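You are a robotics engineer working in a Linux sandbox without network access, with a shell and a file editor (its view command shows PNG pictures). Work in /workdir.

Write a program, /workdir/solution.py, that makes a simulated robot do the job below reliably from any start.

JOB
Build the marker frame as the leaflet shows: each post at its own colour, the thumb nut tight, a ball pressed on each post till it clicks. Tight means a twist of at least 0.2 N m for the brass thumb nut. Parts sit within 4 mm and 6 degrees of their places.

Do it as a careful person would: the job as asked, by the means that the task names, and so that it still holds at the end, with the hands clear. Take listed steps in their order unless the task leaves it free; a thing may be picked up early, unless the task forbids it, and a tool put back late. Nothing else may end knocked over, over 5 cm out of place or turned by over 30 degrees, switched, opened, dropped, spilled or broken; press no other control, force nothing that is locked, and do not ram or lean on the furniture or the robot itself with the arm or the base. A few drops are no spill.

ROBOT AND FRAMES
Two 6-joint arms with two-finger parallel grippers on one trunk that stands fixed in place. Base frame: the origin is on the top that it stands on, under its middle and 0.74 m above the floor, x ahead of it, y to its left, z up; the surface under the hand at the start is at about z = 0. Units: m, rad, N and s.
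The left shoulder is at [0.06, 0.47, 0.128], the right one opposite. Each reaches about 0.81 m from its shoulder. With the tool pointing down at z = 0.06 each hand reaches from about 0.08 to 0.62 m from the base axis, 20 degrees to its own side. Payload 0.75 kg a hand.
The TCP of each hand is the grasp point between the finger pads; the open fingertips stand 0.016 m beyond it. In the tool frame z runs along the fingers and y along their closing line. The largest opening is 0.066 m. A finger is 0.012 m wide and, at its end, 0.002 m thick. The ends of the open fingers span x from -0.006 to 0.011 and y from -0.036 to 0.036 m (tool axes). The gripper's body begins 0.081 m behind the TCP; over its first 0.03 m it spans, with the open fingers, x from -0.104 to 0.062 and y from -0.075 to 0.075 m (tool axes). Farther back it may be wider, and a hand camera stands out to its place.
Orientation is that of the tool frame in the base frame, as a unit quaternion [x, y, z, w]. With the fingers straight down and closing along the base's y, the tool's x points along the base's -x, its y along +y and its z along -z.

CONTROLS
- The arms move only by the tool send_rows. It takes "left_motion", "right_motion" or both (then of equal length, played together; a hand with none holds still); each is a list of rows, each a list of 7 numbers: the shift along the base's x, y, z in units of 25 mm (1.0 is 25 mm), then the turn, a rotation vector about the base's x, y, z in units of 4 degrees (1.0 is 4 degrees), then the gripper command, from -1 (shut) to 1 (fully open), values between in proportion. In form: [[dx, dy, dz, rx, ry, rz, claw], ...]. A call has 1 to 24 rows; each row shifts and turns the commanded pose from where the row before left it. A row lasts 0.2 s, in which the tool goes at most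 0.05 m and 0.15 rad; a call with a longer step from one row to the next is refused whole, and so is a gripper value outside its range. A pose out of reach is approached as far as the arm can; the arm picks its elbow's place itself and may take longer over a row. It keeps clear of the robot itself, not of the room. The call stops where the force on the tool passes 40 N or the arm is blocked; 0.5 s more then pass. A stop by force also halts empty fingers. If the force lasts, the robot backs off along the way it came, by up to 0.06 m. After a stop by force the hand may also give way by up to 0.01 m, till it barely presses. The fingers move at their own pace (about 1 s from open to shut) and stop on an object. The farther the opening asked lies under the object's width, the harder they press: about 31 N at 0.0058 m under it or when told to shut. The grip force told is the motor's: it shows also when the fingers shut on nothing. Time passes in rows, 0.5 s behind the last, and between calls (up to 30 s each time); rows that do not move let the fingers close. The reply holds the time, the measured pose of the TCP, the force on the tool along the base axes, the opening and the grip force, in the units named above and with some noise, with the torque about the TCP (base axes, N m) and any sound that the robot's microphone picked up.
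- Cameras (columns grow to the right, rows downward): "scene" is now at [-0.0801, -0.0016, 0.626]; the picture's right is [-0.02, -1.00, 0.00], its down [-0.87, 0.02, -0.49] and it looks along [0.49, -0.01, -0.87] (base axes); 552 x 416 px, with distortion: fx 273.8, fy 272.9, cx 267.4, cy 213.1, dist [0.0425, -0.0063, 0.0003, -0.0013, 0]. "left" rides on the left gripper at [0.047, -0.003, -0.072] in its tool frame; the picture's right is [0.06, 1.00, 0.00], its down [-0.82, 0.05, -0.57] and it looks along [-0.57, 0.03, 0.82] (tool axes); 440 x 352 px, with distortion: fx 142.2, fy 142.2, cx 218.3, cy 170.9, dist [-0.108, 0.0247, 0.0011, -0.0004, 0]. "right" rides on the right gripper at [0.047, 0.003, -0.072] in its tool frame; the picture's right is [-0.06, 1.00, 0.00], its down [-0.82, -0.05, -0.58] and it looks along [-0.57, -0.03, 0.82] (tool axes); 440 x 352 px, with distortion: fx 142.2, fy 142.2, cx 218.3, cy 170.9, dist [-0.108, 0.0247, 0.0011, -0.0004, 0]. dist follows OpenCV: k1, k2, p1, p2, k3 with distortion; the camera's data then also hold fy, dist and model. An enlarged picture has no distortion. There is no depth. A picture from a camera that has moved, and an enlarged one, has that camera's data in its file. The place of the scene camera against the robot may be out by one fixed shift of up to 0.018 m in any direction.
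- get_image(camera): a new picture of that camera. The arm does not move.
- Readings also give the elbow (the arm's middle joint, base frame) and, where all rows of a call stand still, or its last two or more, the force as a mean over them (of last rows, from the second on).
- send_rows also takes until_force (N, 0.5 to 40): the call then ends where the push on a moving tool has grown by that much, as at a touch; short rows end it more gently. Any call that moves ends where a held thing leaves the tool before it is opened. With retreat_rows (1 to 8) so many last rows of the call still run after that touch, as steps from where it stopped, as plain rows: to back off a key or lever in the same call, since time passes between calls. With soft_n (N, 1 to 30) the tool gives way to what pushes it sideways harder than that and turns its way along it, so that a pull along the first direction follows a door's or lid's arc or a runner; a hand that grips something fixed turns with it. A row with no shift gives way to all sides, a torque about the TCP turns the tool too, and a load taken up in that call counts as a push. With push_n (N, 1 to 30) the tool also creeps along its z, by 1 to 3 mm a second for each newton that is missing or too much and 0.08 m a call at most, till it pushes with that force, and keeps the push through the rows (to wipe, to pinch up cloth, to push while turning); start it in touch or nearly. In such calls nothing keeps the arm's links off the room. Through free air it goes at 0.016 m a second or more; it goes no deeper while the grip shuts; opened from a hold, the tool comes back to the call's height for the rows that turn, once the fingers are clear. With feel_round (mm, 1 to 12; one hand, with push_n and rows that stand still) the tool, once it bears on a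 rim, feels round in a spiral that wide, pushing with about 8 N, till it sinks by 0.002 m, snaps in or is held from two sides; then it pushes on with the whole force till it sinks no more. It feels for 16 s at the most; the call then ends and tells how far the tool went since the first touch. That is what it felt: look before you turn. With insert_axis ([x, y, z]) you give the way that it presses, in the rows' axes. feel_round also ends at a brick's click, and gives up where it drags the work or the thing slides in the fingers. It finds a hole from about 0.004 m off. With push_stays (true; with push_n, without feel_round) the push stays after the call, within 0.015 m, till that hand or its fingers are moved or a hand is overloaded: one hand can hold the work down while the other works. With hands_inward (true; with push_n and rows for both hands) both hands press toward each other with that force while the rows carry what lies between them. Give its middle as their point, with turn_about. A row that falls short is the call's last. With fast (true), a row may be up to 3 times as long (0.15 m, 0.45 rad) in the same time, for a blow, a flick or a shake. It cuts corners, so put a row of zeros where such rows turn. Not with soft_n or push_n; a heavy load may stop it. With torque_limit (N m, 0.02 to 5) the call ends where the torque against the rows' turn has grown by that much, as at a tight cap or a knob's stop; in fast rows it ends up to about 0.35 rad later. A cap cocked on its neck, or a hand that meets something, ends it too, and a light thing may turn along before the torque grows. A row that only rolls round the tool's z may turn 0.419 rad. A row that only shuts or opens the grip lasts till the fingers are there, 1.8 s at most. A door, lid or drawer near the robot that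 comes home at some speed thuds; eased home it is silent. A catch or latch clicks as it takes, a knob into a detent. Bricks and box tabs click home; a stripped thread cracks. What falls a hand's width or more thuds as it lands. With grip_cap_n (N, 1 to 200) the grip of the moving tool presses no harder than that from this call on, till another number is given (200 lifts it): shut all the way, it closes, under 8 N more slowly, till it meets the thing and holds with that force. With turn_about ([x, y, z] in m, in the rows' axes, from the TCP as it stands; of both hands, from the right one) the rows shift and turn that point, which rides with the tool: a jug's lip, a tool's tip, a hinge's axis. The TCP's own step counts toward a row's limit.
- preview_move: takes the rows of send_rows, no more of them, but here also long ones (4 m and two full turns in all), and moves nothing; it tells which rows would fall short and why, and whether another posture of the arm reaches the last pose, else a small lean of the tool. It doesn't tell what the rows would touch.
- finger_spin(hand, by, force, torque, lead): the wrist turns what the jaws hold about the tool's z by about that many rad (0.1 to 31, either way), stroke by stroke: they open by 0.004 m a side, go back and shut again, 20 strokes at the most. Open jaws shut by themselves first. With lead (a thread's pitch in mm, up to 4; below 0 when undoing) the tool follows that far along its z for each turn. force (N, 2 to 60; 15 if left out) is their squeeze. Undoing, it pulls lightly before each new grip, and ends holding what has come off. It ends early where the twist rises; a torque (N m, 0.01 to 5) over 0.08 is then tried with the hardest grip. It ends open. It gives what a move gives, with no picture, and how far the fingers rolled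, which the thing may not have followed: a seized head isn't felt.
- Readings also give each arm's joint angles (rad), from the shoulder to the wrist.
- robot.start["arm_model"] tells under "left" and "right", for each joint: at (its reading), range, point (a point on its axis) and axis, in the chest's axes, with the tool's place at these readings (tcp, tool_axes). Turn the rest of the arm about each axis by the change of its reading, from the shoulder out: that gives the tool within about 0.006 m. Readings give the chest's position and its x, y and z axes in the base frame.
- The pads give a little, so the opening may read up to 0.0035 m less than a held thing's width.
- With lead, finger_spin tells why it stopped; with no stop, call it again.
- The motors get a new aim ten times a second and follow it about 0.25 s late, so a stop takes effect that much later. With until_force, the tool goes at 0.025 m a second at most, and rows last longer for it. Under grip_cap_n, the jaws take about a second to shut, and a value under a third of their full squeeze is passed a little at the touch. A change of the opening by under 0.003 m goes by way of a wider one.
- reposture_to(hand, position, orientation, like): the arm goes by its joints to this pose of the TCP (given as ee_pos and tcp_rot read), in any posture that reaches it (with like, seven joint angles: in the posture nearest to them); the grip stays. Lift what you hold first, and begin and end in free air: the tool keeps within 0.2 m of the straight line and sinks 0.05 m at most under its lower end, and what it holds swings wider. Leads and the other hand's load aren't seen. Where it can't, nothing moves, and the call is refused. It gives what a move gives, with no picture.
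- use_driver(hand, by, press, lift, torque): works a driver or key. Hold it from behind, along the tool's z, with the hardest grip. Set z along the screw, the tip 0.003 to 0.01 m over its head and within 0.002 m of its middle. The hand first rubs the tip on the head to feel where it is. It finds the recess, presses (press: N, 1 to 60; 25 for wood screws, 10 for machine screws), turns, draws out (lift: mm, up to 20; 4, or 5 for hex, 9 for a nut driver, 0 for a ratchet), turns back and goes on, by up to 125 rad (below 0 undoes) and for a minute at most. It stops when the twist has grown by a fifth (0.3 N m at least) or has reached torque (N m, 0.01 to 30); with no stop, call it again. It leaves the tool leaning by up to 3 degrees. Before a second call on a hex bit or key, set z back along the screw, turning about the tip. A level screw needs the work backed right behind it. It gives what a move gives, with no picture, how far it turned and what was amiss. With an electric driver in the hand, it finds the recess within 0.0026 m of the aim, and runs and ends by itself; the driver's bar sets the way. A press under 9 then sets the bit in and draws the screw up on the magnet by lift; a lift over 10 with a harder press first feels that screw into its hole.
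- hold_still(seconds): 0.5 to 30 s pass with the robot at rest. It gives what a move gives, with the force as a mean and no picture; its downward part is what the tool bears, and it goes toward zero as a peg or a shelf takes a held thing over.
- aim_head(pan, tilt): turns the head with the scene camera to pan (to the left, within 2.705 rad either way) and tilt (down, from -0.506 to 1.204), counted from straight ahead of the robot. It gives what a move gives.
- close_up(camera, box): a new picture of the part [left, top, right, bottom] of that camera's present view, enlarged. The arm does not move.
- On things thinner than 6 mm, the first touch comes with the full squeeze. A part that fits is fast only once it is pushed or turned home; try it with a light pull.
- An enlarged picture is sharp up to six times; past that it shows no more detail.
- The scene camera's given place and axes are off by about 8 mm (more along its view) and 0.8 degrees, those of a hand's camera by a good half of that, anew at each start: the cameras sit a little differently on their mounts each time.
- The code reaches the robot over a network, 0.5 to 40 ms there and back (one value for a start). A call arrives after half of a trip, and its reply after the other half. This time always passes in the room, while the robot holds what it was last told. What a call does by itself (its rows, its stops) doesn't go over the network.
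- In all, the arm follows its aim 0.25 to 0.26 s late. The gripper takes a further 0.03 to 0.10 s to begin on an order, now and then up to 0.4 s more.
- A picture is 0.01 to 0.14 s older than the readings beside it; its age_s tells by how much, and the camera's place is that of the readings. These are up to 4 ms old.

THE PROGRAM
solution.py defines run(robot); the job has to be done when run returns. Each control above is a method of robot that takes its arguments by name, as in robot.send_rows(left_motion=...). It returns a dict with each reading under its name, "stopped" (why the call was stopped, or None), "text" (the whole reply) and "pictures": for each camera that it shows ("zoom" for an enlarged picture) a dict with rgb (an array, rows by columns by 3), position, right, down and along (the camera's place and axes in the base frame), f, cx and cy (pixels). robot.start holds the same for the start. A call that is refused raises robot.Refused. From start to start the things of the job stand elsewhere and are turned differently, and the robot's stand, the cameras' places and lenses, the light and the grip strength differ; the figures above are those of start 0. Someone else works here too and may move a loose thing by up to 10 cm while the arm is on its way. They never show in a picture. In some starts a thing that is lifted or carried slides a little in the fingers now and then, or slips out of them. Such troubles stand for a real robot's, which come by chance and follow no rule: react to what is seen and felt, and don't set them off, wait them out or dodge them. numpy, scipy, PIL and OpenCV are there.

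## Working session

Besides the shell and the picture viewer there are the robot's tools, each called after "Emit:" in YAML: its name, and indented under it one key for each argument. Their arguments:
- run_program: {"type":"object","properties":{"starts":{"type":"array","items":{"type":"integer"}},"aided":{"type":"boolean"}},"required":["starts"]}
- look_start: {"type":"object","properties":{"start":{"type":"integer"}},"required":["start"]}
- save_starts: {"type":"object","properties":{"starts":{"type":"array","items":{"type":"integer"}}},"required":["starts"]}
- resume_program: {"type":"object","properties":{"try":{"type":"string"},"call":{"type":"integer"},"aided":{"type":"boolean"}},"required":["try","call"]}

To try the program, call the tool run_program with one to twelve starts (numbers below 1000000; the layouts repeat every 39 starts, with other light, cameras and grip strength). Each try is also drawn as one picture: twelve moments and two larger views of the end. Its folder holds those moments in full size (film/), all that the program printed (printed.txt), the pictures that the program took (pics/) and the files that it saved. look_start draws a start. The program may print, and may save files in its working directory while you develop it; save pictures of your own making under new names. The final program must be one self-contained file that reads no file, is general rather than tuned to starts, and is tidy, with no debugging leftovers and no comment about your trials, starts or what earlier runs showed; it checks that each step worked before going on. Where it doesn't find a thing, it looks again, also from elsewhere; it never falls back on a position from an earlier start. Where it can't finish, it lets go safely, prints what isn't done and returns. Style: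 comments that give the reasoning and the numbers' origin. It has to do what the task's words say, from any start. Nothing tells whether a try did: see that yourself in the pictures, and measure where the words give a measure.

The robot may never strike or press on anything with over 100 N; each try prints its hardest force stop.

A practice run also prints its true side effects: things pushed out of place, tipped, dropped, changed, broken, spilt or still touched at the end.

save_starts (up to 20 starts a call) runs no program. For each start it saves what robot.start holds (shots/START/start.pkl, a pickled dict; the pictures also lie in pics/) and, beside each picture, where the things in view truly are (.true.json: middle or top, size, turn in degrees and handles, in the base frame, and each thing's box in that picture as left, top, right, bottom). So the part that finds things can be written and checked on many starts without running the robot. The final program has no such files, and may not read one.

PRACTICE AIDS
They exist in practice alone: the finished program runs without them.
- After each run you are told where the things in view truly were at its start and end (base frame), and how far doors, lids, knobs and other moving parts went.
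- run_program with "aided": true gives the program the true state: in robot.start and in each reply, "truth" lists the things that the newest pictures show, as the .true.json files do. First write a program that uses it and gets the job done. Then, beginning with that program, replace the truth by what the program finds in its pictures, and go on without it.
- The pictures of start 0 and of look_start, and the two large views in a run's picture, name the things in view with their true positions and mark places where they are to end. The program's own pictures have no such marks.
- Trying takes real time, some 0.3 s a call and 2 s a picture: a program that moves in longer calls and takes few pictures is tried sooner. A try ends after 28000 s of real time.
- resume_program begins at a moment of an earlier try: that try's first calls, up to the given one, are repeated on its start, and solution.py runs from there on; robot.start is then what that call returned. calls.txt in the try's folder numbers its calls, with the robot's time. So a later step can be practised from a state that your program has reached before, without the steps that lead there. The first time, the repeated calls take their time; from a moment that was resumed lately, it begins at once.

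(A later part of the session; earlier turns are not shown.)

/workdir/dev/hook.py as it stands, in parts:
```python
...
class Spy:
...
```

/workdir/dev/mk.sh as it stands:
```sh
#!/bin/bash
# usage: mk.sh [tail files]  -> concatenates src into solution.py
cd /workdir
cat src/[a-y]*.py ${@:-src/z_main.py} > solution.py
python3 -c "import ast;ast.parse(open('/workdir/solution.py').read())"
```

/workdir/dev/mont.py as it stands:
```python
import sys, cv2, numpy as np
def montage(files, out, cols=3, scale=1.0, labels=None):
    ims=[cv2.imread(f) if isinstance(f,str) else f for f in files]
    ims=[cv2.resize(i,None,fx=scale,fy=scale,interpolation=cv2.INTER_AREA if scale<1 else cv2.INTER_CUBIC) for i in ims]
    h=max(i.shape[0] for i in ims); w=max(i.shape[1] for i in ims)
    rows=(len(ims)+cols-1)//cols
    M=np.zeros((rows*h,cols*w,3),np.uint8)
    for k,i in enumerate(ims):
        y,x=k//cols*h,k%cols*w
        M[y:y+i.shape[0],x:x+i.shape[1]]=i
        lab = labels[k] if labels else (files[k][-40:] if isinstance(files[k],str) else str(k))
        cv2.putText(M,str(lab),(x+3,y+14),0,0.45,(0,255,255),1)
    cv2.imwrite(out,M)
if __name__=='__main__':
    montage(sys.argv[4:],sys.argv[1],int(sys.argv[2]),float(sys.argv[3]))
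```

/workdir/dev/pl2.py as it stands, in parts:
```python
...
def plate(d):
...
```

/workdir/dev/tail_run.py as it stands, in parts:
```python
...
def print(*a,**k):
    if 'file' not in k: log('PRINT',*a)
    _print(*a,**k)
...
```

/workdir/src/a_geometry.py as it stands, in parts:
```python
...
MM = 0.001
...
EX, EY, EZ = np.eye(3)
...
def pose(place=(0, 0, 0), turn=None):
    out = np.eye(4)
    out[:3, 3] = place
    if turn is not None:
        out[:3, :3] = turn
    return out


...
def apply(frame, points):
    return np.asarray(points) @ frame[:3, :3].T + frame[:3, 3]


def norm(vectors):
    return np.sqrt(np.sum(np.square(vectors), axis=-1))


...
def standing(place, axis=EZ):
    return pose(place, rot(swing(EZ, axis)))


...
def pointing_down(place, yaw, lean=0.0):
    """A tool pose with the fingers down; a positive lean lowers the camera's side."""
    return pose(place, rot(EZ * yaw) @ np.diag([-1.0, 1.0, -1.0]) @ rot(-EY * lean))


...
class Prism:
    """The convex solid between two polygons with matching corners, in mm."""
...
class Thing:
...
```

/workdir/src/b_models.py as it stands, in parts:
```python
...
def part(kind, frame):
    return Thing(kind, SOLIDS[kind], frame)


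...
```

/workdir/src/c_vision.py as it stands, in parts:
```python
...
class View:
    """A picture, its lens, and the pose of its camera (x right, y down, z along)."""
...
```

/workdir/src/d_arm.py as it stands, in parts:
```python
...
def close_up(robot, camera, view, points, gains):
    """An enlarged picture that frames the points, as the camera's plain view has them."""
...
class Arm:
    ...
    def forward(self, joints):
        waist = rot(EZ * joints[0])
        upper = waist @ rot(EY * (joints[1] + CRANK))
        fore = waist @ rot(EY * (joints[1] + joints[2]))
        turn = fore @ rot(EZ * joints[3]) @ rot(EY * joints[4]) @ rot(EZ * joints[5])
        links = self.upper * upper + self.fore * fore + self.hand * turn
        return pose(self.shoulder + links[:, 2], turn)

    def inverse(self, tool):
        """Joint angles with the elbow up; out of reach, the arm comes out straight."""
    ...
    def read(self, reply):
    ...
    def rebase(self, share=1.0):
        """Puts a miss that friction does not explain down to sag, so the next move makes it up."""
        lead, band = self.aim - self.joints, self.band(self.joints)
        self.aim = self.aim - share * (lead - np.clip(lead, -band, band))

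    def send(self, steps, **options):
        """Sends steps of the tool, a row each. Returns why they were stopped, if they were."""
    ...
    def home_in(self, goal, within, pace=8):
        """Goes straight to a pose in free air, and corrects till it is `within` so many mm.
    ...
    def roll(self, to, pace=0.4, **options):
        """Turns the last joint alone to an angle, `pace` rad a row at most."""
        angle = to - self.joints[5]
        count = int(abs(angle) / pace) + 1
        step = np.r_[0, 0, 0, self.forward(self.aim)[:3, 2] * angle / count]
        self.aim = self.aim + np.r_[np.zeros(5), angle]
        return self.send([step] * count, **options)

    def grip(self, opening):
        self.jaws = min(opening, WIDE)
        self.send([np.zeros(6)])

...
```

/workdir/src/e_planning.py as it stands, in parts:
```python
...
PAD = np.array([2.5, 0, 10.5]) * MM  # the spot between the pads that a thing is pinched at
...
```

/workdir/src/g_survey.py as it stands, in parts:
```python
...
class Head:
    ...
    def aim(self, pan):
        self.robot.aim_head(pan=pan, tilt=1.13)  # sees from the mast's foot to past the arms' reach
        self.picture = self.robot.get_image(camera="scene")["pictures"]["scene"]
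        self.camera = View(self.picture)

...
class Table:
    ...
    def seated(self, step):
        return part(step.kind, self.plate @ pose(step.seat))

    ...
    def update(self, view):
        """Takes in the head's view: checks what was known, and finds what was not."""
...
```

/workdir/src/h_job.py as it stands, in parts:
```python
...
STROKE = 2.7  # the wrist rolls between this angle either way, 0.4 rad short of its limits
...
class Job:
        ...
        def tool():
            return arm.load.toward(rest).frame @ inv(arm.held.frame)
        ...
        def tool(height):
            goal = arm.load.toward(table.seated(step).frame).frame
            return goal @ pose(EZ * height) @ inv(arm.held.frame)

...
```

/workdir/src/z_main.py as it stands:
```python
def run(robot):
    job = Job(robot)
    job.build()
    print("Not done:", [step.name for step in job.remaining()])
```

```bash
cd /workdir && grep -A14 "^ 549 #534" runs/014_start9/log.txt | cut -c1-170; grep -A22 "^ 693 #674  PLAN" runs/014_start9/log.txt | cut -c1-330; echo; grep -A40 "^ 741 #734  PLAN" runs/014_start2/log.txt | cut -c1-170; sed -n 828,836p runs/014_start2/calls.txt | cut -c1-300
```

```text
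 549 #534  mouth [ 0.3 -0.3  4.7 -0.1 -0.1  0. ] 3.1
 551 #535  {'push_n': 8} F [0.5, -0.9, 9.1] T [-0.08, -0.11, 0.03] w 0.0231 []
 553 #536  {'push_n': 14} F [1.7, -1.0, 16.0] T [0.11, 0.16, -0.02] w 0.0231 []
 555 #537  {'push_n': 20} F [0.9, 1.3, 21.8] T [0.21, 0.28, -0.01] w 0.0231 []
 558 #538  {'push_n': 1} F [-2.5, 3.8, 4.5] T [0.0, 0.07, -0.04] w 0.0231 []
 558 #538  home False [ 0.1  1.8  0.3  0.  -0.1  0. ]
 560 #542  same sup 0.78 n 65
 560 #542  check_hold ball[332 167 111] t25 sup 0.79 n 79 [ 0.1 -0.  -0.3 15.5 18.9  0. ] o108
 560 #542  sight_seat plate[323 120   0] t0 sup 0.92 n 534 [-0.   0.1 -0.   0.  -0.  -0. ] o109
 564 #547  same sup 0.73 n 71
 564 #547  check_hold ball[331 168 105] t0 sup 0.74 n 72 [ 0.  -0.  -0.2  0.1 -0.1 -0. ] o110
 564 #547  sight_seat plate[323 120   0] t0 sup 0.91 n 525 [-0.   0.   0.4 -0.1 -0.1  0. ] o111
 566 #549  mouth [-0.1 -0.   4.1 -0.1 -0.1  0. ] 4.0
 568 #550  {'push_n': 8} F [-0.1, 0.9, 8.9] T [-0.04, -0.02, -0.02] w 0.0231 ['heard: snap']
 571 #551  {'push_n': 1} F [0.3, 0.9, 3.8] T [-0.12, -0.1, 0.0] w 0.0231 []
 693 #674  PLAN cross bar right cost 12.1 bar[ 378 -104    7] t8 lean -7 via bar[ 93 -16   0] t0
 706 #680  take bar[ 374 -104    9] t8 sup 0.81 n 106 [-3.9  0.2  1.8 -0.8 -0.1  0.2] o135
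 711 #686  take bar[ 374 -104    9] t7 sup 0.85 n 206 [ 0.2 -0.1 -0.1 -0.3 -0.3  0. ] o136
 716 #692  same sup 0.77 n 86
 716 #692  check_hold bar[ 374 -104   28] t9 sup 0.83 n 92 [0.9 0.8 1.3 0.2 0.6 0.2] o137
 716 #692  held w 23.5 [-0.6  0.1 -1.2 -0.5  0.5 -0.3]
 723 #696  same sup 0.80 n 89
 723 #696  check_hold bar[ 92 -18  18] t2 sup 0.83 n 94 [-0.5 -0.6 -1.9  1.6 -0.3  0.1] o138
 742 #717  survey plate[323 120   0] t0 tray[296 -88   0] t0 rack[215 338   0] t0 red[265 398   4] t0 nut[ 182 -262    0] t1 yellow[175 406   4] t0 ball[ 229 -133   28] t0 ball[ 294 -109   28] t1 bar[ 93 -16   0] t0
 742 #717  o139
 742 #717  PLAN cross bar left cost 3.5 bar[ 93 -16   0] t0 lean 12 
 756 #723  take bar[72  3  1] t0 sup 0.45 n 29 [-21.2  19.4   0.8   0.3  -0.1  -2.6] o140
 756 #723  PRINT Setback: the bar is not where it was seen
 768 #738  survey plate[323 120   0] t0 tray[297 -88   0] t0 rack[215 338   0] t0 red[265 398   4] t0 nut[ 182 -262    0] t1 yellow[175 406   4] t0 ball[ 229 -133   28] t0 ball[ 294 -109   28] t1 bar[ 45 -39  -1] t0
 768 #738  o141
 768 #738  PRINT Setback: no bar lies so that a hand can bring it to its place
 768 #749  survey plate[323 120   0] t0 tray[296 -88   0] t0 rack[214 338   0] t0 red[265 398   4] t0 nut[ 182 -262    0] t1 yellow[175 406   4] t0 ball[ 229 -133   28] t0 ball[ 294 -109   28] t1 bar[ 45 -39  -1] t0
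 768 #749  o142
 768 #749  PRINT Setback: no bar lies so that a hand can bring it to its place
 768 #760  survey plate[323 120   0] t0 tray[296 -88   0] t0 rack[215 338   0] t0 red[265 398   4] t0 nut[ 182 -262    0] t1 yellow[175 406   4] t0 ball[ 229 -133   28] t0 ball[ 294 -109   28] t1 bar[ 45 -39  -1] t0
 768 #760  o143
 768 #760  PRINT Setback: no bar lies so that a hand can bring it to its place
 768 #771  survey plate[323 120   0] t0 tray[297 -88   0] t0 rack[215 338   0] t0 red[265 398   4] t0 nut[ 182 -262    0] t1 yellow[175 406   4] t0 ball[ 229 -133   28] t0 ball[ 294 -109   28] t1 bar[ 45 -39  -1] t0

 741 #734  PLAN thumb nut right cost 15.0 nut[ 198 -321   13] t88 lean 76 via nut[81 64  3] t22
 763 #739  take nut[ 200 -322   11] t84 sup 0.53 n 81 [ 2.1 -1.9 -2.  -3.8  0.3  0. ] o135
 763 #739  PRINT Setback: the nut is not where it was seen
 776 #755  survey plate[289  46   0] t0 tray[ 268 -214    0] t0 rack[239 294   0] t0 red[275 363   4] t1 yellow[182 343   4] t1 ball[  68 -157   17] t0 ball[ 102 -271   1
 776 #755  o136
 776 #755  PLAN thumb nut right cost 17.4 nut[ 198 -321   13] t89 lean -67 via nut[80 64  3] t22
 795 #759  take nut[ 201 -320   12] t90 sup 0.92 n 111 [ 2.9  0.7 -1.1  1.2 -0.1 -0.1] o137
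 798 #762  take nut[ 201 -321   14] t92 sup 0.77 n 202 [ 0.  -1.   2.   1.8 -0.2  0.1] o138
 803 #768  same sup 0.53 n 70
 803 #768  check_hold nut[ 200 -322   38] t91 sup 0.72 n 93 [ 0.1  1.  -0.3 -0.4  0.   0.5] o139
 803 #768  held w 24.4 [-0.9 -0.   0.8 -0.2  0.7 -0.5]
 815 #775  same sup 0.83 n 109
 815 #775  check_hold nut[81 64 22] t22 sup 0.83 n 111 [ 0.2 -0.1  0.2 -0.5  0.3 -0.2] o140
 834 #794  survey plate[289  46   0] t0 tray[ 268 -214    0] t0 rack[239 294   0] t0 red[275 363   4] t1 yellow[182 343   4] t1 ball[  68 -157   17] t0 ball[ 102 -271   1
 834 #794  o141
 834 #794  PLAN thumb nut left cost 3.2 nut[79 66  0] t0 lean 0 
 850 #800  take nut[81 65 -1] t1 sup 0.93 n 83 [ 2.6 -1.5 -1.   0.1  0.9  0. ] o142
 854 #806  take nut[82 65 -1] t1 sup 0.94 n 196 [ 0.4  0.1 -0.3  0.2 -0.3 -0. ] o143
 860 #813  same sup 0.85 n 106
 860 #813  check_hold nut[81 66 22] t1 sup 0.85 n 104 [ 0.1 -0.  -0.1  0.5 -0.1 -0. ] o144
 860 #813  held w 25.2 [ 0.1 -0.  -0.3  0.  -0.1 -0. ]
 866 #817  same sup 0.83 n 105
 866 #817  check_hold nut[289  44 126] t2 sup 0.88 n 110 [-0.1 -0.1 -0.  -0.6 -0.1  0. ] o145
 866 #817  sight_seat plate[289  46   0] t0 sup 0.80 n 613 [-0.2  0.2  0.1  0.3 -0.3  0. ] o146
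 871 #824  same sup 0.83 n 105
 871 #824  check_hold nut[288  45 113] t1 sup 0.83 n 106 [ 0.2 -0.5 -0.2 -0.6 -0.4 -0. ] o147
 871 #824  sight_seat plate[289  46   0] t0 sup 0.79 n 525 [-0.1 -0.  -0.3 -0.   0.1 -0.1] o148
 876 #831  mouth [ 0.4 -1.5 12.4 -0.3 -0.4 -0. ] 3.6
 880 #833  {} F [2.6, -5.5, 2.4] T [0.16, 0.1, 0.05] w 0.0 ['stopped in row 7 (left hand): the held thing left the tool; the commanded pose is now the measured one']
 880 #833  PRINT Setback: the fingers have lost the nut
 894 #849  survey plate[289  47   0] t0 tray[ 268 -214    0] t0 rack[238 294   0] t0 red[275 363   4] t1 yellow[182 343   4] t1 ball[  68 -157   17] t0 ball[ 102 -271   1
 894 #849  o149
 894 #849  PRINT Setback: no nut lies so that a hand can bring it to its place
 894 #861  survey plate[289  47   0] t0 tray[ 268 -214    0] t0 rack[239 293   0] t0 red[275 363   4] t1 yellow[182 343   4] t1 ball[  68 -157   17] t0 ball[ 102 -271   1
 894 #861  o150
 894 #861  PRINT Setback: no nut lies so that a hand can bring it to its place
 894 #873  survey plate[289  47   0] t0 tray[ 268 -214    0] t0 rack[239 294   0] t0 red[275 363   4] t1 yellow[182 343   4] t1 ball[  68 -157   17] t0 ball[ 102 -271   1
 894 #873  o151
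 894 #873  PRINT Setback: no nut lies so that a hand can bring it to its place
 894 #885  survey plate[289  47   0] t0 tray[ 268 -214    0] t0 rack[238 294   0] t0 red[275 363   4] t1 yellow[182 343   4] t1 ball[  68 -157   17] t0 ball[ 102 -271   1
 894 #885  o152
828 873.9 s send_rows
829 874.6 s send_rows
830 875.4 s send_rows
831 876.5 s send_rows
832 878.0 s send_rows
833 880.2 s send_rows
834 885.6 s send_rows
835 890.9 s send_rows
836 893.2 s send_rows
```

```bash
cd /workdir/runs && ls 014_start2 | grep -v "^o[0-9]" | tr '\n' ' '; ls 014_start2/pics | tail -4; ls 014_start2/pics | wc -l; du -sh 014_start2; df -h /workdir | tail -1
python3 - <<'E'
import cv2
im=cv2.imread('014_start9/o141_survey.jpg'); print(im.shape); h,w=im.shape[:2]
cv2.imwrite('../view/b.png',im[h-528:h,w//2-330:w//2+330])
im=cv2.imread('014_start2/o149_survey.jpg'); h,w=im.shape[:2]
cv2.imwrite('../view/c.png',im[50:578,w//2-450:w//2+210])
E
python3 ../dev/mont.py ../view/a.png 3 0.7 014_start9/o108* ../view/b.png 014_start2/o135* 014_start2/o071* 014_start2/o147* ../view/c.png
```

```text
calls.txt film film.png log.txt pics printed.txt s0104.pkl s0158.pkl s0210.pkl s0266.pkl s0319.pkl s0372.pkl s0392.pkl s0442.pkl s0463.pkl s0523.pkl s0574.pkl s0624.pkl s0679.pkl s0734.pkl s0755.pkl s0794.pkl s0849.pkl s0861.pkl s0873.pkl s0885.pkl s0897.pkl s0909.pkl solution.py 972_zoom.json
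972_zoom.png
973_zoom.json
973_zoom.png
898
132M	014_start2
/dev/vda        252G  2.6G   79G   4% /
(1304, 2291, 3)
```

View /workdir/view/a.png

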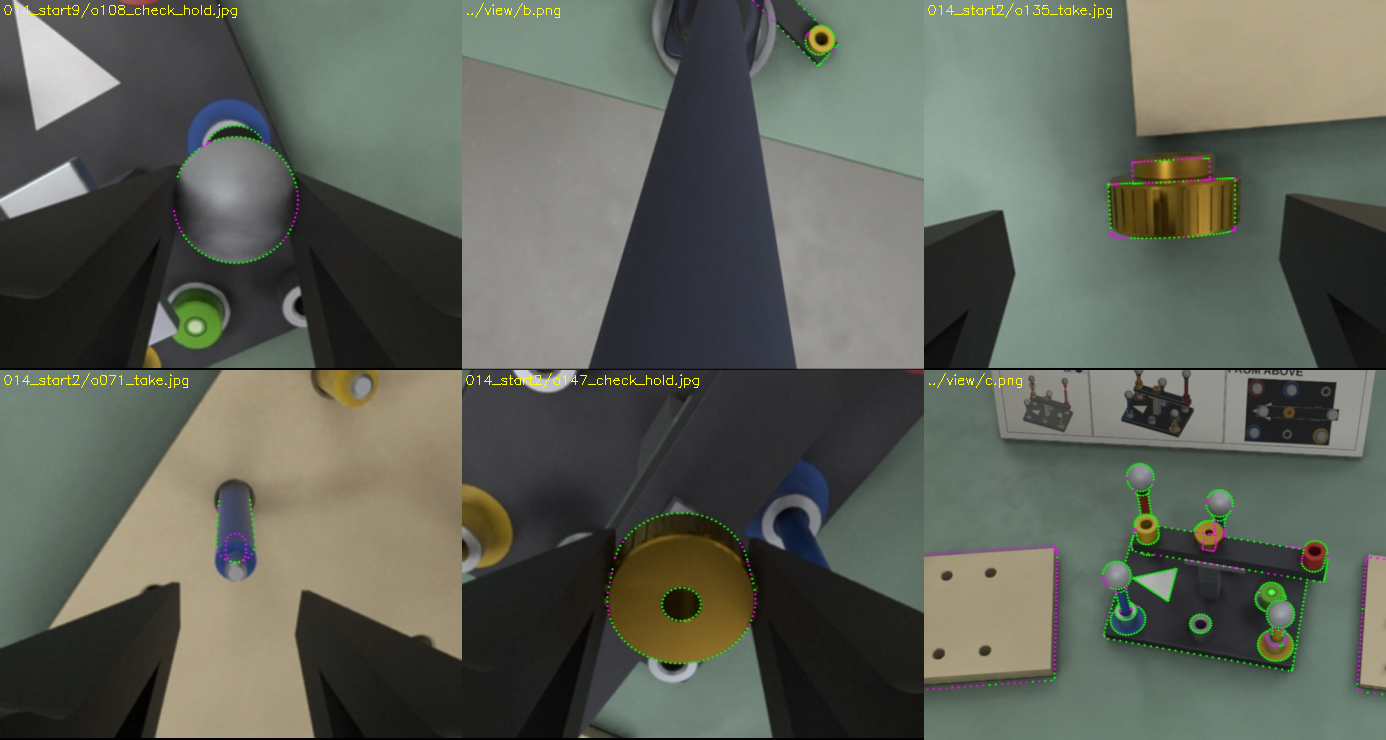

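```bash
cd /workdir && cat > solution.py <<'E'
import numpy as np, cv2
from scipy.spatial.transform import Rotation
def run(robot):
    def show(r,tag):
        print(tag,r['time'],r['left_ee_pos'],r['left_joint angles'],r['left_gripper_width'],r['left_ft_force'],r['left_wrist_torque'],r['stopped'])
    def pic(n):
        cv2.imwrite(f'p{n}.png',robot.close_up(camera='left',box=[150,110,290,222])['pictures']['zoom']['rgb'][:,:,::-1])
    r=robot.start; show(r,'s'); pic(0)
    for i in range(8):
        z=Rotation.from_quat(r['left_tcp_rot']).as_matrix()[:,2]
        a=np.clip(-2.7-r['left_joint angles'][6],-.39,.39)
        r=robot.send_rows(left_motion=[[0,0,0,*map(float,z*a/np.radians(4)),-1]]); show(r,i)
        if i%2: pic(i)
E
```

```text
(no output)
```

Emit:
resume_program:
  try: "014_start2"
  call: 832

```text
start 2: the program ran to its end; ended at 884 s after 13 calls; force stops 0; side effects: mf nut is still touched; picture: runs/015_start2/film.png
truly, at the start (base frame, m): marker plate middle [0.286, 0.047, 0.055], turned -95.0 degrees; bubble level middle [0.363, 0.238, 0.009], turned -103.0 degrees; cross bar middle [0.419, -0.196, 0.015], turned -72.0 degrees; medium blue post middle [0.19, 0.303, 0.04], turned -80.0 degrees; short yellow post middle [0.182, 0.347, 0.03], turned -80.0 degrees; long red post middle [0.286, 0.275, 0.05], turned -80.0 degrees; medium blue post middle [0.278, 0.319, 0.04], turned -80.0 degrees; short yellow post middle [0.198, 0.259, 0.03], turned -80.0 degrees; long red post middle [0.27, 0.363, 0.05], turned -80.0 degrees; brass thumb nut middle [0.195, -0.327, 0.013], turned 175.0 degrees; marker ball middle [0.105, 0.026, 0.015], turned 20.0 degrees; marker ball middle [0.065, -0.156, 0.015], turned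 115.0 degrees; marker ball middle [0.099, -0.27, 0.015], turned -152.0 degrees; marker ball middle [0.27, -0.132, 0.025], turned -93.0 degrees; marker ball middle [0.267, -0.182, 0.025], turned -93.0 degrees; marker ball middle [0.264, -0.232, 0.025], turned -93.0 degrees
truly, at the end (base frame, m): marker plate middle [0.285, 0.049, 0.055], turned -95.0 degrees; bubble level middle [0.28, -0.013, 0.023], turned -168.0 degrees; cross bar middle [0.284, 0.031, 0.099], turned -95.0 degrees; medium blue post middle [0.244, 0.128, 0.05], turned -55.0 degrees; short yellow post middle [0.18, 0.349, 0.03], turned -80.0 degrees; long red post middle [0.339, 0.12, 0.06], turned -81.0 degrees; medium blue post middle [0.333, 0.045, 0.05], turned -19.0 degrees; short yellow post middle [0.231, -0.022, 0.04], turned -82.0 degrees; long red post middle [0.268, 0.365, 0.05], turned -80.0 degrees; brass thumb nut middle [0.285, 0.049, 0.109], turned -68.0 degrees; marker ball middle [0.339, 0.12, 0.114], turned 46.0 degrees; marker ball middle [0.065, -0.156, 0.015], turned 115.0 degrees; marker ball middle [0.099, -0.27, 0.015], turned -152.0 degrees; marker ball middle [0.333, 0.045, 0.094], turned -113.0 degrees; marker ball middle [0.231, -0.022, 0.074], turned -67.0 degrees; marker ball middle [0.244, 0.128, 0.094], turned -23.0 degrees
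s 878.0 [0.288, 0.0503, 0.1215] [1.073, 0.459, 0.0, 1.278, 0.0, 1.429, -0.054] 0.0248 [1.2, -2.3, 3.2] [0.24, 0.07, 0.02] None
0 878.8 [0.2887, 0.051, 0.1193] [1.072, 0.459, 0.0, 1.285, 0.0, 1.421, 0.304] 0.0252 [2.2, -2.6, 4.5] [0.12, 0.16, -0.22] None
1 879.5 [0.2883, 0.0518, 0.1185] [1.072, 0.461, 0.0, 1.285, -0.002, 1.426, 0.693] 0.0248 [0.1, 1.6, 2.9] [0.03, 0.09, -0.24] None
2 880.2 [0.2891, 0.0523, 0.1184] [1.073, 0.461, 0.0, 1.285, -0.009, 1.424, 1.11] 0.0248 [-0.3, 2.1, 2.8] [0.0, 0.05, 0.03] None
3 880.9 [0.2907, 0.0535, 0.1184] [1.073, 0.461, 0.0, 1.285, -0.017, 1.426, 1.489] 0.0252 [-0.7, 3.5, 4.3] [-0.2, -0.02, -0.16] None
4 881.8 [0.2886, 0.0535, 0.1177] [1.077, 0.461, 0.0, 1.286, -0.019, 1.428, 1.878] 0.0252 [-0.2, 2.0, 2.7] [0.17, 0.09, -0.23] None
5 882.5 [0.2873, 0.0525, 0.1176] [1.082, 0.461, 0.0, 1.286, -0.023, 1.426, 2.267] 0.0244 [-1.7, 3.6, 0.0] [0.13, 0.13, -0.23] None
6 883.3 [0.2874, 0.0476, 0.1174] [1.089, 0.464, 0.0, 1.285, -0.028, 1.41, 2.656] 0.0241 [1.4, -3.7, -3.1] [0.07, 0.25, -0.28] None
7 884.0 [0.2899, 0.0465, 0.1178] [1.084, 0.468, 0.0, 1.276, -0.026, 1.408, 3.03] 0.0218 [3.6, -7.2, -3.6] [0.08, 0.15, -0.29] None
```

```bash
cd /workdir && tail -42 runs/012_start7/printed.txt | cut -c1-230; sed -n '/stroke/,$p' dev/t4.py | head -40; python3 dev/mont.py view/a.png 3 1 runs/015_start2/p[0-9].png
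```

```text
  held 0.68 75 [-0.27  0.07  0.14 -0.6  -1.42  0.11] [-2.51 -3.19 19.03]
  site 0.67 250 [ 0.77  1.12  0.49  0.14  0.04 -0.12]
  err [-1.41 -0.71 17.15  1.39  0.32 -0.  ]
   t 129.2
  held 0.72 79 [ 0.15 -0.01 -0.01  0.25  0.95 -0.06] [-2.51 -3.16 19.03]
  site 0.65 249 [-0.13 -0.09  0.03 -0.04  0.15  0.08]
  err [-0.16  0.18 14.99 -0.84 -0.26  0.01]
    down t 133.1 w 0.0246 F [2.1, 8.2, 1.3] ['stops so far: 2, the hardest at 47 N']
      at [ 0.1   0.23  7.76  0.14 -0.23 -0.14]
[('marker plate', [0.229, 0.011, 0.055], 8.0, 0), ('brass thumb nut', [0.229, 0.012, 0.111], -126.0, 5)] -0.044089300971470194
    spin t 196.0 w 0.0394 F [-0.1, -0.5, 0.2] ['stops so far: 2, the hardest at 47 N', 'fingers rolled: 9.268', 'strokes: 8']
      at [  -4.8    -4.23   -9.18    8.89    7.17 -147.08]
[('marker plate', [0.229, 0.011, 0.055], 8.0, 0), ('brass thumb nut', [0.229, 0.011, 0.108], 66.0, 0)] 2.528013098124286
    spin t 256.9 w 0.0359 F [-0.4, 2.8, 0.6] ['stops so far: 2, the hardest at 47 N', 'fingers rolled: 4.904', 'strokes: 5', 'stopped: the grip shut on nothing']
      at [ -6.14   3.63 -12.61   1.88   0.96  -4.74]
[('marker plate', [0.229, 0.011, 0.055], 8.0, 0), ('brass thumb nut', [0.229, 0.011, 0.107], 147.0, 0)] 0.048926162818552714
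time: 256.9
left_ee_pos: [0.1738, 0.6957, 0.2495]
left_tcp_rot: [-0.523, 0.853, 0.0, 0.0]
left_ft_force: [-0.1, -0.8, 0.1]
left_mean force: [0.01, 0.09, -0.03]
left_wrist_torque: [0.01, 0.04, -0.01]
left_gripper_width: 0.0659
left_grasp_force: 0.1
left_joint angles: [-1.105, -0.349, 0.0, 1.857, 0.0, 1.634, -0.005]
left_elbow: [0.0389, 0.428, 0.43]
right_ee_pos: [0.2186, 0.0206, 0.0996]
right_tcp_rot: [-0.579, 0.814, 0.015, 0.044]
right_ft_force: [-0.4, 2.8, 0.6]
right_mean force: [-0.62, 3.74, 0.31]
right_wrist_torque: [0.03, 0.19, 0.02]
right_gripper_width: 0.0359
right_grasp_force: 12.4
right_joint angles: [1.269, 0.534, 0.0, 1.23, -0.03, 1.292, 0.04]
right_elbow: [0.12, -0.275, 0.356]
chest position: [-0.0, -0.0001, 0.128]
chest axes: [[1.0, 0.0, 0.0], [0.0, 1.0, 0.0], [0.0, 0.0, 1.0]]
head pan, tilt: [0.093, 1.201]
stops so far: 2, the hardest at 47 N
fingers rolled: 4.904
strokes: 5
stopped: the grip shut on nothing
```

View /workdir/view/a.png

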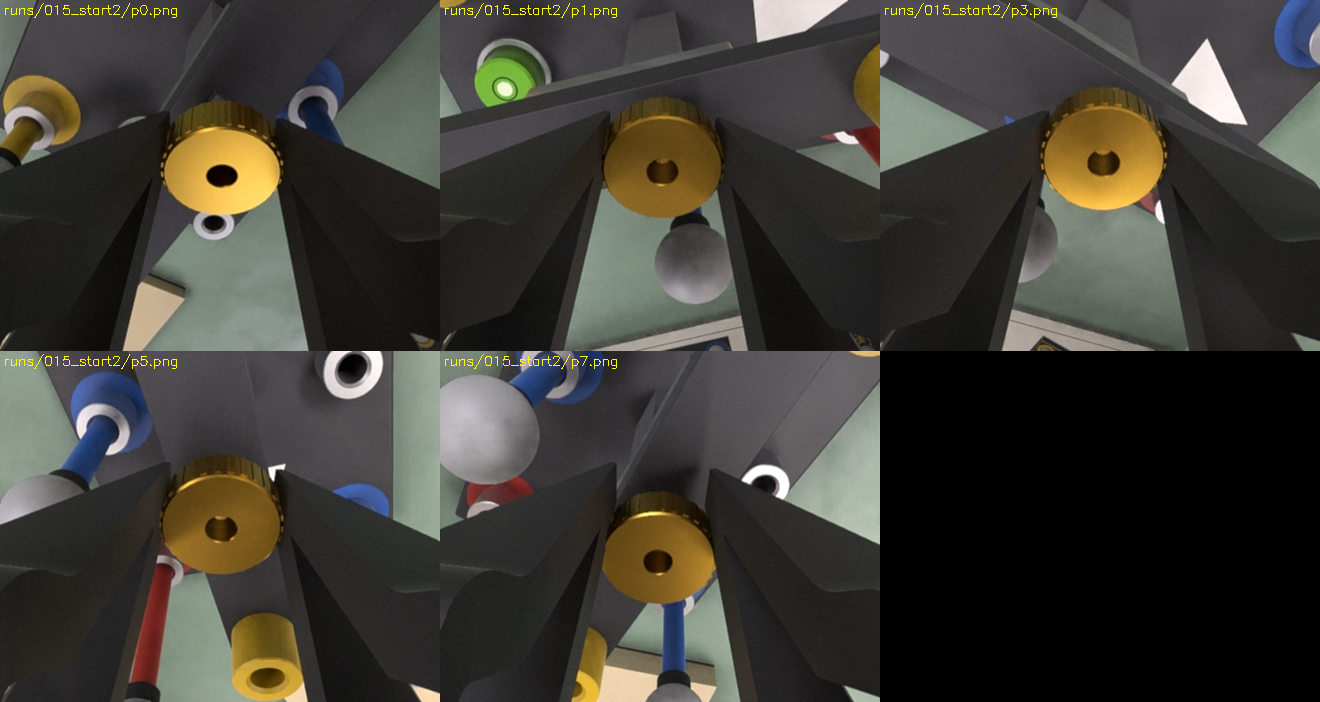

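```bash
cd /workdir && grep -n -A34 "down t" runs/012_start30/printed.txt | tail -40 | cut -c1-210; grep -n -B3 -A22 "torque_limit" dev/t4.py | cut -c1-220
```

```text
51-  err [-0.3  -0.45 17.26 -0.23 -0.03  0.  ]
52-   t 122.6
53-  held 0.92 93 [-0.08 -0.1   0.1   0.32 -0.12 -0.01] [0.97 8.34 8.98]
54-  site 0.71 404 [-0.06 -0.01 -0.16  0.    0.05  0.12]
55-  err [-0.19  0.19 16.9   0.35 -0.15 -0.01]
56:    down t 126.6 w 0.0246 F [1.0, 0.6, 8.0] []
57-      at [-0.01  1.48 11.36  0.71 -0.15 -0.15]
58-[('marker plate', [0.197, 0.009, 0.055], -27.0, 0), ('brass thumb nut', [0.198, 0.01, 0.115], 58.0, 1)] -1.2094714925198913
59-    roll t 129.0 w 0.0244 F [0.6, 5.8, -2.3] []
60-      at [  6.79  16.63   5.04   7.37   1.   154.77]
61-[0.15, -0.24, 0.05]
62-[('marker plate', [0.197, 0.009, 0.055], -27.0, 0), ('brass thumb nut', [0.198, 0.009, 0.109], -142.0, 0)] 2.3721556897173404
63-    shut t 135.2 w 0.0244 F [-0.2, 2.8, 0.2] []
64-      at [ 4.12  1.06 -1.55  3.23  1.78 68.72]
65-    roll t 138.5 w 0.0244 F [-2.3, -3.6, -2.8] []
66-      at [  8.09  13.16  -0.75   7.29   2.34 154.23]
67-[0.27, -0.23, 0.02]
68-[('marker plate', [0.197, 0.009, 0.055], -27.0, 0), ('brass thumb nut', [0.198, 0.009, 0.108], -46.0, 0)] 2.3773567888831146
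69-    shut t 144.7 w 0.0246 F [-1.3, -0.5, 0.1] []
70-      at [ 4.63  1.5  -0.86  3.12  1.43 68.83]
71-    roll t 148.0 w 0.0248 F [-0.7, -1.1, 0.0] []
72-      at [  8.54  12.63  -0.05   7.14   2.39 154.08]
73-[0.32, -0.31, 0.02]
74-[('marker plate', [0.197, 0.009, 0.055], -27.0, 0), ('brass thumb nut', [0.198, 0.009, 0.107], 43.0, 0)] 2.3799952323687212
75-    shut t 153.8 w 0.0246 F [-0.6, 0.8, 0.5] []
76-      at [ 4.39  1.49 -1.16  3.16  1.55 68.83]
77-    roll t 157.1 w 0.0248 F [-0.8, 0.8, -0.4] []
78-      at [  8.92  12.32  -0.59   7.14   2.88 154.07]
79-[0.25, -0.46, 0.02]
80-[('marker plate', [0.197, 0.009, 0.055], -27.0, 0), ('brass thumb nut', [0.198, 0.009, 0.106], 134.0, 0)] 2.379476287933967
81-    shut t 162.9 w 0.0246 F [-3.1, -4.0, -0.8] []
82-      at [ 4.35  1.42 -1.37  3.5   1.81 68.56]
83-    roll t 166.2 w 0.0248 F [-2.7, -6.6, -3.5] []
84-      at [  9.12  12.02  -1.08   7.6    2.74 154.3 ]
85-[0.29, -0.35, 0.04]
86-[('marker plate', [0.197, 0.009, 0.055], -27.0, 0), ('brass thumb nut', [0.197, 0.009, 0.106], -136.0, 0)] 2.3714518957879123
87-    shut t 172.4 w 0.0246 F [-1.7, -2.6, 0.5] []
88-      at [ 4.5   1.35 -2.15  3.04  1.59 68.83]
89-    roll t 175.8 w 0.0248 F [-0.8, -0.7, -0.6] []
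90-      at [  8.75  12.07  -1.71   7.39   3.13 154.05]
76-            if site[0].place[0]<XS:
77-                for k in range(14):
78-                    n=int((2.7-arm.joints[5])/.4)
79:                    r=arm.send([np.r_[0,0,0,arm.forward(arm.aim)[:3,2]*.4]]*n,torque_limit=.12); rep('roll',r); print(r[arm.side+'_wrist_torque']); tr()
80-                    stop=r['stopped']
81-                    arm.grip(.034)
82-                    n=int((arm.joints[5]+(0 if stop else 2.7))/.4)
83-                    if n>0: arm.send([np.r_[0,0,0,arm.forward(arm.aim)[:3,2]*-.4]]*n)
84-                    show(arm.look(arm.load.bounds(25)),[arm.load],'spin')
85-                    rep('shut',arm.grip(0))
86-                    if stop: break
87-            for k in range(4):
88-                r=arm.read(robot.finger_spin(hand=arm.side,by=25,lead=1.0,torque=.35)); rep('spin',r)
89-                show(arm.look(arm.load.bounds(25)),[arm.load],'spin'); tr()
90-                if r['stopped']: break
91-            print(r['text'])
92-            return
93-        rep('down',arm.glide(shifted(goal,EZ*(clear-.005))@inv(arm.held.frame),pace=2))
94-        if kind=='bar': rep('down',arm.glide(shifted(goal,EZ*(.008))@inv(arm.held.frame),pace=3))
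95-        rep('down',arm.glide(shifted(goal,EZ*(-.001))@inv(arm.held.frame),pace=3))
96-        push(8); push(1,10)
97-        if kind in ('red','level'):
98-            for k in range(3): rep('pull',arm.glide(shifted(goal,EZ*.002*(k+1))@inv(arm.held.frame),pace=3)); print([(t['name'],t['centre'],t['tilt']) for t in robot.get_image(camera=arm.side)['truth'] if norm(np.arra
99-            push(8); push(1,10)
100-        inhand(arm,arm.look(arm.load.bounds(10)))
101-        rep('open',arm.grip(arm.width+JAW_ROOM)); th=arm.load; arm.held=None
```

```bash
cd /workdir && sed -n 91,118p runs/012_start30/printed.txt | cut -c1-210; tail -5 runs/012_start30/printed.txt
```

```text
[0.23, -0.33, 0.06]
[('marker plate', [0.197, 0.009, 0.055], -27.0, 0), ('brass thumb nut', [0.197, 0.009, 0.105], -47.0, 0)] 2.3781686783527127
    shut t 181.7 w 0.0246 F [-0.5, 3.3, -0.4] []
      at [ 5.05  1.48 -1.26  3.19  1.66 68.69]
    roll t 185.0 w 0.0248 F [-2.8, -6.3, -3.3] []
      at [  8.59  12.48  -1.17   7.24   2.69 154.22]
[0.33, -0.39, 0.0]
[('marker plate', [0.197, 0.009, 0.055], -27.0, 0), ('brass thumb nut', [0.197, 0.009, 0.104], 43.0, 0)] 2.3765803825674663
    shut t 191.2 w 0.0246 F [0.1, 2.4, -0.3] []
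      at [ 4.28  0.96 -3.16  3.15  1.55 68.68]
    roll t 194.5 w 0.0248 F [-1.8, -4.9, -0.4] []
      at [  9.04  10.71  -2.73   7.34   3.48 154.2 ]
[0.23, -0.38, 0.03]
[('marker plate', [0.198, 0.008, 0.055], -27.0, 0), ('brass thumb nut', [0.198, 0.008, 0.103], 133.0, 0)] 2.374523958942924
    shut t 200.7 w 0.0246 F [-2.0, -4.2, -1.5] []
      at [ 5.43  0.77 -2.05  3.05  1.59 68.94]
    roll t 203.2 w 0.0244 F [-0.6, 2.0, 9.9] ['stopped in row 9 (right hand): the torque grew by the amount asked; the commanded pose is now the measured one']
      at [ -7.11   8.09  -0.17  -4.72  -1.51 -79.05]
[-0.26, 0.11, -0.06]
[('marker plate', [0.198, 0.008, 0.055], -27.0, 0), ('brass thumb nut', [0.198, 0.008, 0.103], 12.0, 0)] 0.19121830127644998
    shut t 206.5 w 0.0244 F [1.6, 4.4, 2.7] []
      at [ -7.12   7.85  -0.07  -4.71  -1.51 -78.73]
    spin t 227.9 w 0.0 F [-0.9, -2.7, -2.0] ['fingers rolled: 1.693', 'strokes: 2', 'stopped: the grip shut on nothing']
      at [ 11.19  24.26   1.51   2.57  -2.11 119.02]
[('marker plate', [0.198, 0.008, 0.055], -27.0, 0), ('brass thumb nut', [0.198, 0.008, 0.103], -4.0, 0)] 3.022622956131171
time: 227.9
left_ee_pos: [0.172, 0.6931, 0.2537]
left_tcp_rot: [-0.523, 0.852, -0.007, 0.005]
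chest axes: [[1.0, 0.0, 0.0], [0.0, 1.0, 0.0], [0.0, 0.0, 1.0]]
head pan, tilt: [-0.075, 0.983]
fingers rolled: 1.693
strokes: 2
stopped: the grip shut on nothing
```

```bash
cd /workdir
cat > dev/emb.py <<'E'
import sys,zlib,base64
b=base64.b85encode(zlib.compress(open(sys.argv[1],'rb').read(),9)).decode()
open('/workdir/dev/_snap.py','w').write('import zlib,base64\nSNAP=pickle.loads(zlib.decompress(base64.b85decode(%r)))\n'%b+'''
def resume(robot):
    S=SNAP; spy=Spy(robot); now=robot.start
    spy.start=ST['start']={**S['start'],'pictures':{k:{**p,'rgb':np.zeros((352,440,3) if k in('left','right') else (416,552,3),np.uint8)} for k,p in S['cam'].items()}}
    global finger_shot
    fs=finger_shot; finger_shot=lambda a:None; j=Job(spy); finger_shot=fs
    for a,d in zip(j.arms,S['arms']):
        vars(a).update(d); a.held=None; was=a.joints
        if a.side+'_ee_pos' in now: a.read(now)
        if norm(was-a.joints)>.02: a.aim=a.joints
        a.held=d['held'] and part(*d['held'])
    t=j.table; t.plate=S['plate']; t.built=[j.steps[i] for i in S['built']]
    t.loose=[part(*x) for x in S['loose']]; t.boards=[Thing(k,[Prism('wood',c[:4]/MM,c[4:]/MM)],F) for k,c,F in S['boards']]; t.clutter=np.float32(S['clutter']/500); j.tight=S['tight']
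    j.calibrated=True; j.head.picture=spy.start['pictures']['head']; j.head.camera=View(j.head.picture); j.head.camera.frame,j.head.gains=S['head']
    return j
''')
E
python3 dev/emb.py runs/014_start2/s0794.pkl
cat > dev/t5.py <<'E'
def run(robot):
    j=resume(robot); arm=j.arms[0]; table=j.table; step=j.steps[10]; table.built.append(step); table.loose=[t for t in table.loose if t.kind!='nut']
    def tr(tag):
        r=j.head.robot.hold_still(seconds=.5); arm.read(r); r2=robot.get_image(camera='left')
        n=[(t['centre'],t['yaw']) for t in r2['truth'] if 'nut' in t['name'] or 'plate' in t['name']]
        print(tag,'q %.3f aim %.3f'%(arm.joints[5],arm.aim[5]),r['left_wrist_torque'][2],r['left_ft_force'],r['left_gripper_width'],r['left_grasp_force'],n)
    def pinch(roll,x=0):
        place = apply(table.seated(step).frame, EZ * 9 * MM + PAD * EZ)
        joints = arm.inverse(standing(place, table.plate[:3, 2]) @ pointing_down((0, 0, 0), 0))
        return arm.forward(np.r_[joints[:5], roll + arm.offsets[5]])@pose(-EX*x*MM)
    arm.grip(.036); tr('open')
    for _ in range(12):
        arm.roll(-STROKE); arm.home_in(pinch(-STROKE), 1); arm.grip(0)
        stopped = arm.roll(STROKE, torque_limit=0.12); tr('stroke'); arm.grip(.036)
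        if stopped: break
    arm.roll(0); arm.home_in(pinch(0,2.5), 1); arm.grip(0); tr('shut')
    for i in range(14):
        arm.aim=arm.aim+np.r_[0,0,0,0,0,.05]; arm.send([np.r_[0,0,0,arm.forward(arm.aim)[:3,2]*.05]],turn_about=list(map(float,arm.tool[:3,0]*.0025))); tr('f')
    arm.grip(.036); arm.roll(0); arm.rebase(); arm.home_in(pinch(0,2.5), 1); arm.grip(0); tr('shut')
    for i in range(10):
        arm.aim=arm.aim-np.r_[0,0,0,0,0,.03]; arm.send([np.r_[0,0,0,arm.forward(arm.aim)[:3,2]*-.03]],turn_about=list(map(float,arm.tool[:3,0]*.0025))); tr('b')
    print(sorted(ST['last'].keys())[:14], [t for t in ST['truth'] if 'nut' in t['name']])
E
dev/mk.sh dev/hook.py dev/_snap.py dev/t5.py
```

```text
(no output)
```

Emit:
resume_program:
  try: "014_start2"
  call: 832
  aided: true

```text
start 2: the program ran to its end; ended at 1037 s after 167 calls; force stops 0; side effects: mf nut is still touched; picture: runs/016_start2/film.png
truly, at the start (base frame, m): marker plate middle [0.286, 0.047, 0.055], turned -95.0 degrees; bubble level middle [0.363, 0.238, 0.009], turned -103.0 degrees; cross bar middle [0.419, -0.196, 0.015], turned -72.0 degrees; medium blue post middle [0.19, 0.303, 0.04], turned -80.0 degrees; short yellow post middle [0.182, 0.347, 0.03], turned -80.0 degrees; long red post middle [0.286, 0.275, 0.05], turned -80.0 degrees; medium blue post middle [0.278, 0.319, 0.04], turned -80.0 degrees; short yellow post middle [0.198, 0.259, 0.03], turned -80.0 degrees; long red post middle [0.27, 0.363, 0.05], turned -80.0 degrees; brass thumb nut middle [0.195, -0.327, 0.013], turned 175.0 degrees; marker ball middle [0.105, 0.026, 0.015], turned 20.0 degrees; marker ball middle [0.065, -0.156, 0.015], turned 115.0 degrees; marker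 ball middle [0.099, -0.27, 0.015], turned -152.0 degrees; marker ball middle [0.27, -0.132, 0.025], turned -93.0 degrees; marker ball middle [0.267, -0.182, 0.025], turned -93.0 degrees; marker ball middle [0.264, -0.232, 0.025], turned -93.0 degrees
truly, at the end (base frame, m): marker plate middle [0.286, 0.047, 0.055], turned -95.0 degrees; bubble level middle [0.28, -0.015, 0.023], turned -169.0 degrees; cross bar middle [0.285, 0.028, 0.099], turned -92.0 degrees; medium blue post middle [0.245, 0.126, 0.05], turned -56.0 degrees; short yellow post middle [0.18, 0.349, 0.03], turned -80.0 degrees; long red post middle [0.341, 0.117, 0.06], turned -81.0 degrees; short yellow post middle [0.231, -0.024, 0.04], turned -82.0 degrees; long red post middle [0.268, 0.365, 0.05], turned -80.0 degrees; brass thumb nut middle [0.286, 0.047, 0.103], turned -94.0 degrees; marker ball middle [0.341, 0.117, 0.114], turned 45.0 degrees; marker ball middle [0.065, -0.156, 0.015], turned 115.0 degrees; marker ball middle [0.099, -0.27, 0.015], turned -152.0 degrees; marker ball middle [0.333, 0.042, 0.094], turned -114.0 degrees; marker ball middle [0.231, -0.024, 0.074], turned -68.0 degrees; marker ball middle [0.245, 0.126, 0.094], turned -24.0 degrees; post block middle [0.235, 0.293, 0.009], turned -80.0 degrees
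0.286, 0.047, 0.103], -108.0)]
f q 0.443 aim 0.449 0.04 [2.7, -4.3, -0.7] 0.0248 23.9 [([0.286, 0.047, 0.055], -95.0), ([0.286, 0.047, 0.103], -108.0)]
f q 0.495 aim 0.499 0.07 [0.3, -0.7, -2.2] 0.0244 24.1 [([0.286, 0.047, 0.055], -95.0), ([0.286, 0.047, 0.103], -108.0)]
f q 0.539 aim 0.549 0.14 [-0.2, -0.6, -3.5] 0.0244 23.6 [([0.286, 0.047, 0.055], -95.0), ([0.286, 0.047, 0.103], -108.0)]
f q 0.579 aim 0.599 0.26 [1.9, -4.8, 0.1] 0.0244 24.4 [([0.286, 0.047, 0.055], -95.0), ([0.286, 0.047, 0.103], -108.0)]
f q 0.625 aim 0.649 0.26 [-2.0, 2.7, -5.4] 0.0244 24.4 [([0.286, 0.047, 0.055], -95.0), ([0.286, 0.047, 0.103], -108.0)]
f q 0.680 aim 0.699 0.2 [1.8, -5.1, 0.2] 0.0248 24.1 [([0.286, 0.047, 0.055], -96.0), ([0.286, 0.047, 0.103], -109.0)]
shut q -0.000 aim 0.001 0.0 [-1.9, 3.1, 2.8] 0.0244 23.8 [([0.286, 0.047, 0.055], -96.0), ([0.286, 0.047, 0.103], -109.0)]
b q -0.009 aim -0.029 -0.15 [0.2, -0.8, 2.5] 0.0244 24.3 [([0.286, 0.047, 0.055], -96.0), ([0.286, 0.047, 0.103], -109.0)]
b q -0.035 aim -0.059 -0.28 [-0.6, 3.6, 3.3] 0.0244 23.8 [([0.286, 0.047, 0.055], -95.0), ([0.286, 0.047, 0.103], -108.0)]
b q -0.060 aim -0.089 -0.24 [-1.9, 1.5, 2.7] 0.0244 23.8 [([0.286, 0.047, 0.055], -95.0), ([0.286, 0.047, 0.103], -107.0)]
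b q -0.095 aim -0.119 -0.23 [-5.3, 8.9, -1.1] 0.0244 24.1 [([0.286, 0.047, 0.055], -95.0), ([0.286, 0.047, 0.103], -105.0)]
b q -0.122 aim -0.149 -0.25 [0.5, -1.4, 4.6] 0.0244 24.2 [([0.286, 0.047, 0.055], -95.0), ([0.286, 0.047, 0.103], -104.0)]
b q -0.163 aim -0.179 -0.16 [-0.1, -1.7, 5.6] 0.0244 24.1 [([0.286, 0.047, 0.055], -95.0), ([0.286, 0.047, 0.103], -102.0)]
b q -0.191 aim -0.209 -0.17 [0.8, -2.4, 4.9] 0.0244 23.9 [([0.286, 0.047, 0.055], -95.0), ([0.286, 0.047, 0.103], -100.0)]
b q -0.221 aim -0.239 -0.17 [1.1, -2.2, 6.8] 0.0244 23.2 [([0.286, 0.047, 0.055], -95.0), ([0.286, 0.047, 0.103], -98.0)]
b q -0.259 aim -0.269 -0.13 [2.1, -4.3, 7.2] 0.0244 23.6 [([0.286, 0.047, 0.055], -95.0), ([0.286, 0.047, 0.103], -96.0)]
b q -0.291 aim -0.299 -0.09 [-1.4, 4.8, -0.7] 0.0244 24.1 [([0.286, 0.047, 0.055], -95.0), ([0.286, 0.047, 0.103], -94.0)]
['chest axes', 'chest position', 'head pan, tilt', 'left_ee_pos', 'left_elbow', 'left_ft_force', 'left_grasp_force', 'left_gripper_width', 'left_joint angles', 'left_mean force', 'left_tcp_rot', 'left_wrist_torque', 'pictures', 'right_ee_pos'] [{'name': 'brass thumb nut', 'centre': [0.286, 0.047, 0.103], 'size': [0.026, 0.026, 0.014], 'yaw': -94.0, 'tilt': 0, 'foot_top_z': [0.096, 0.11]}]
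```

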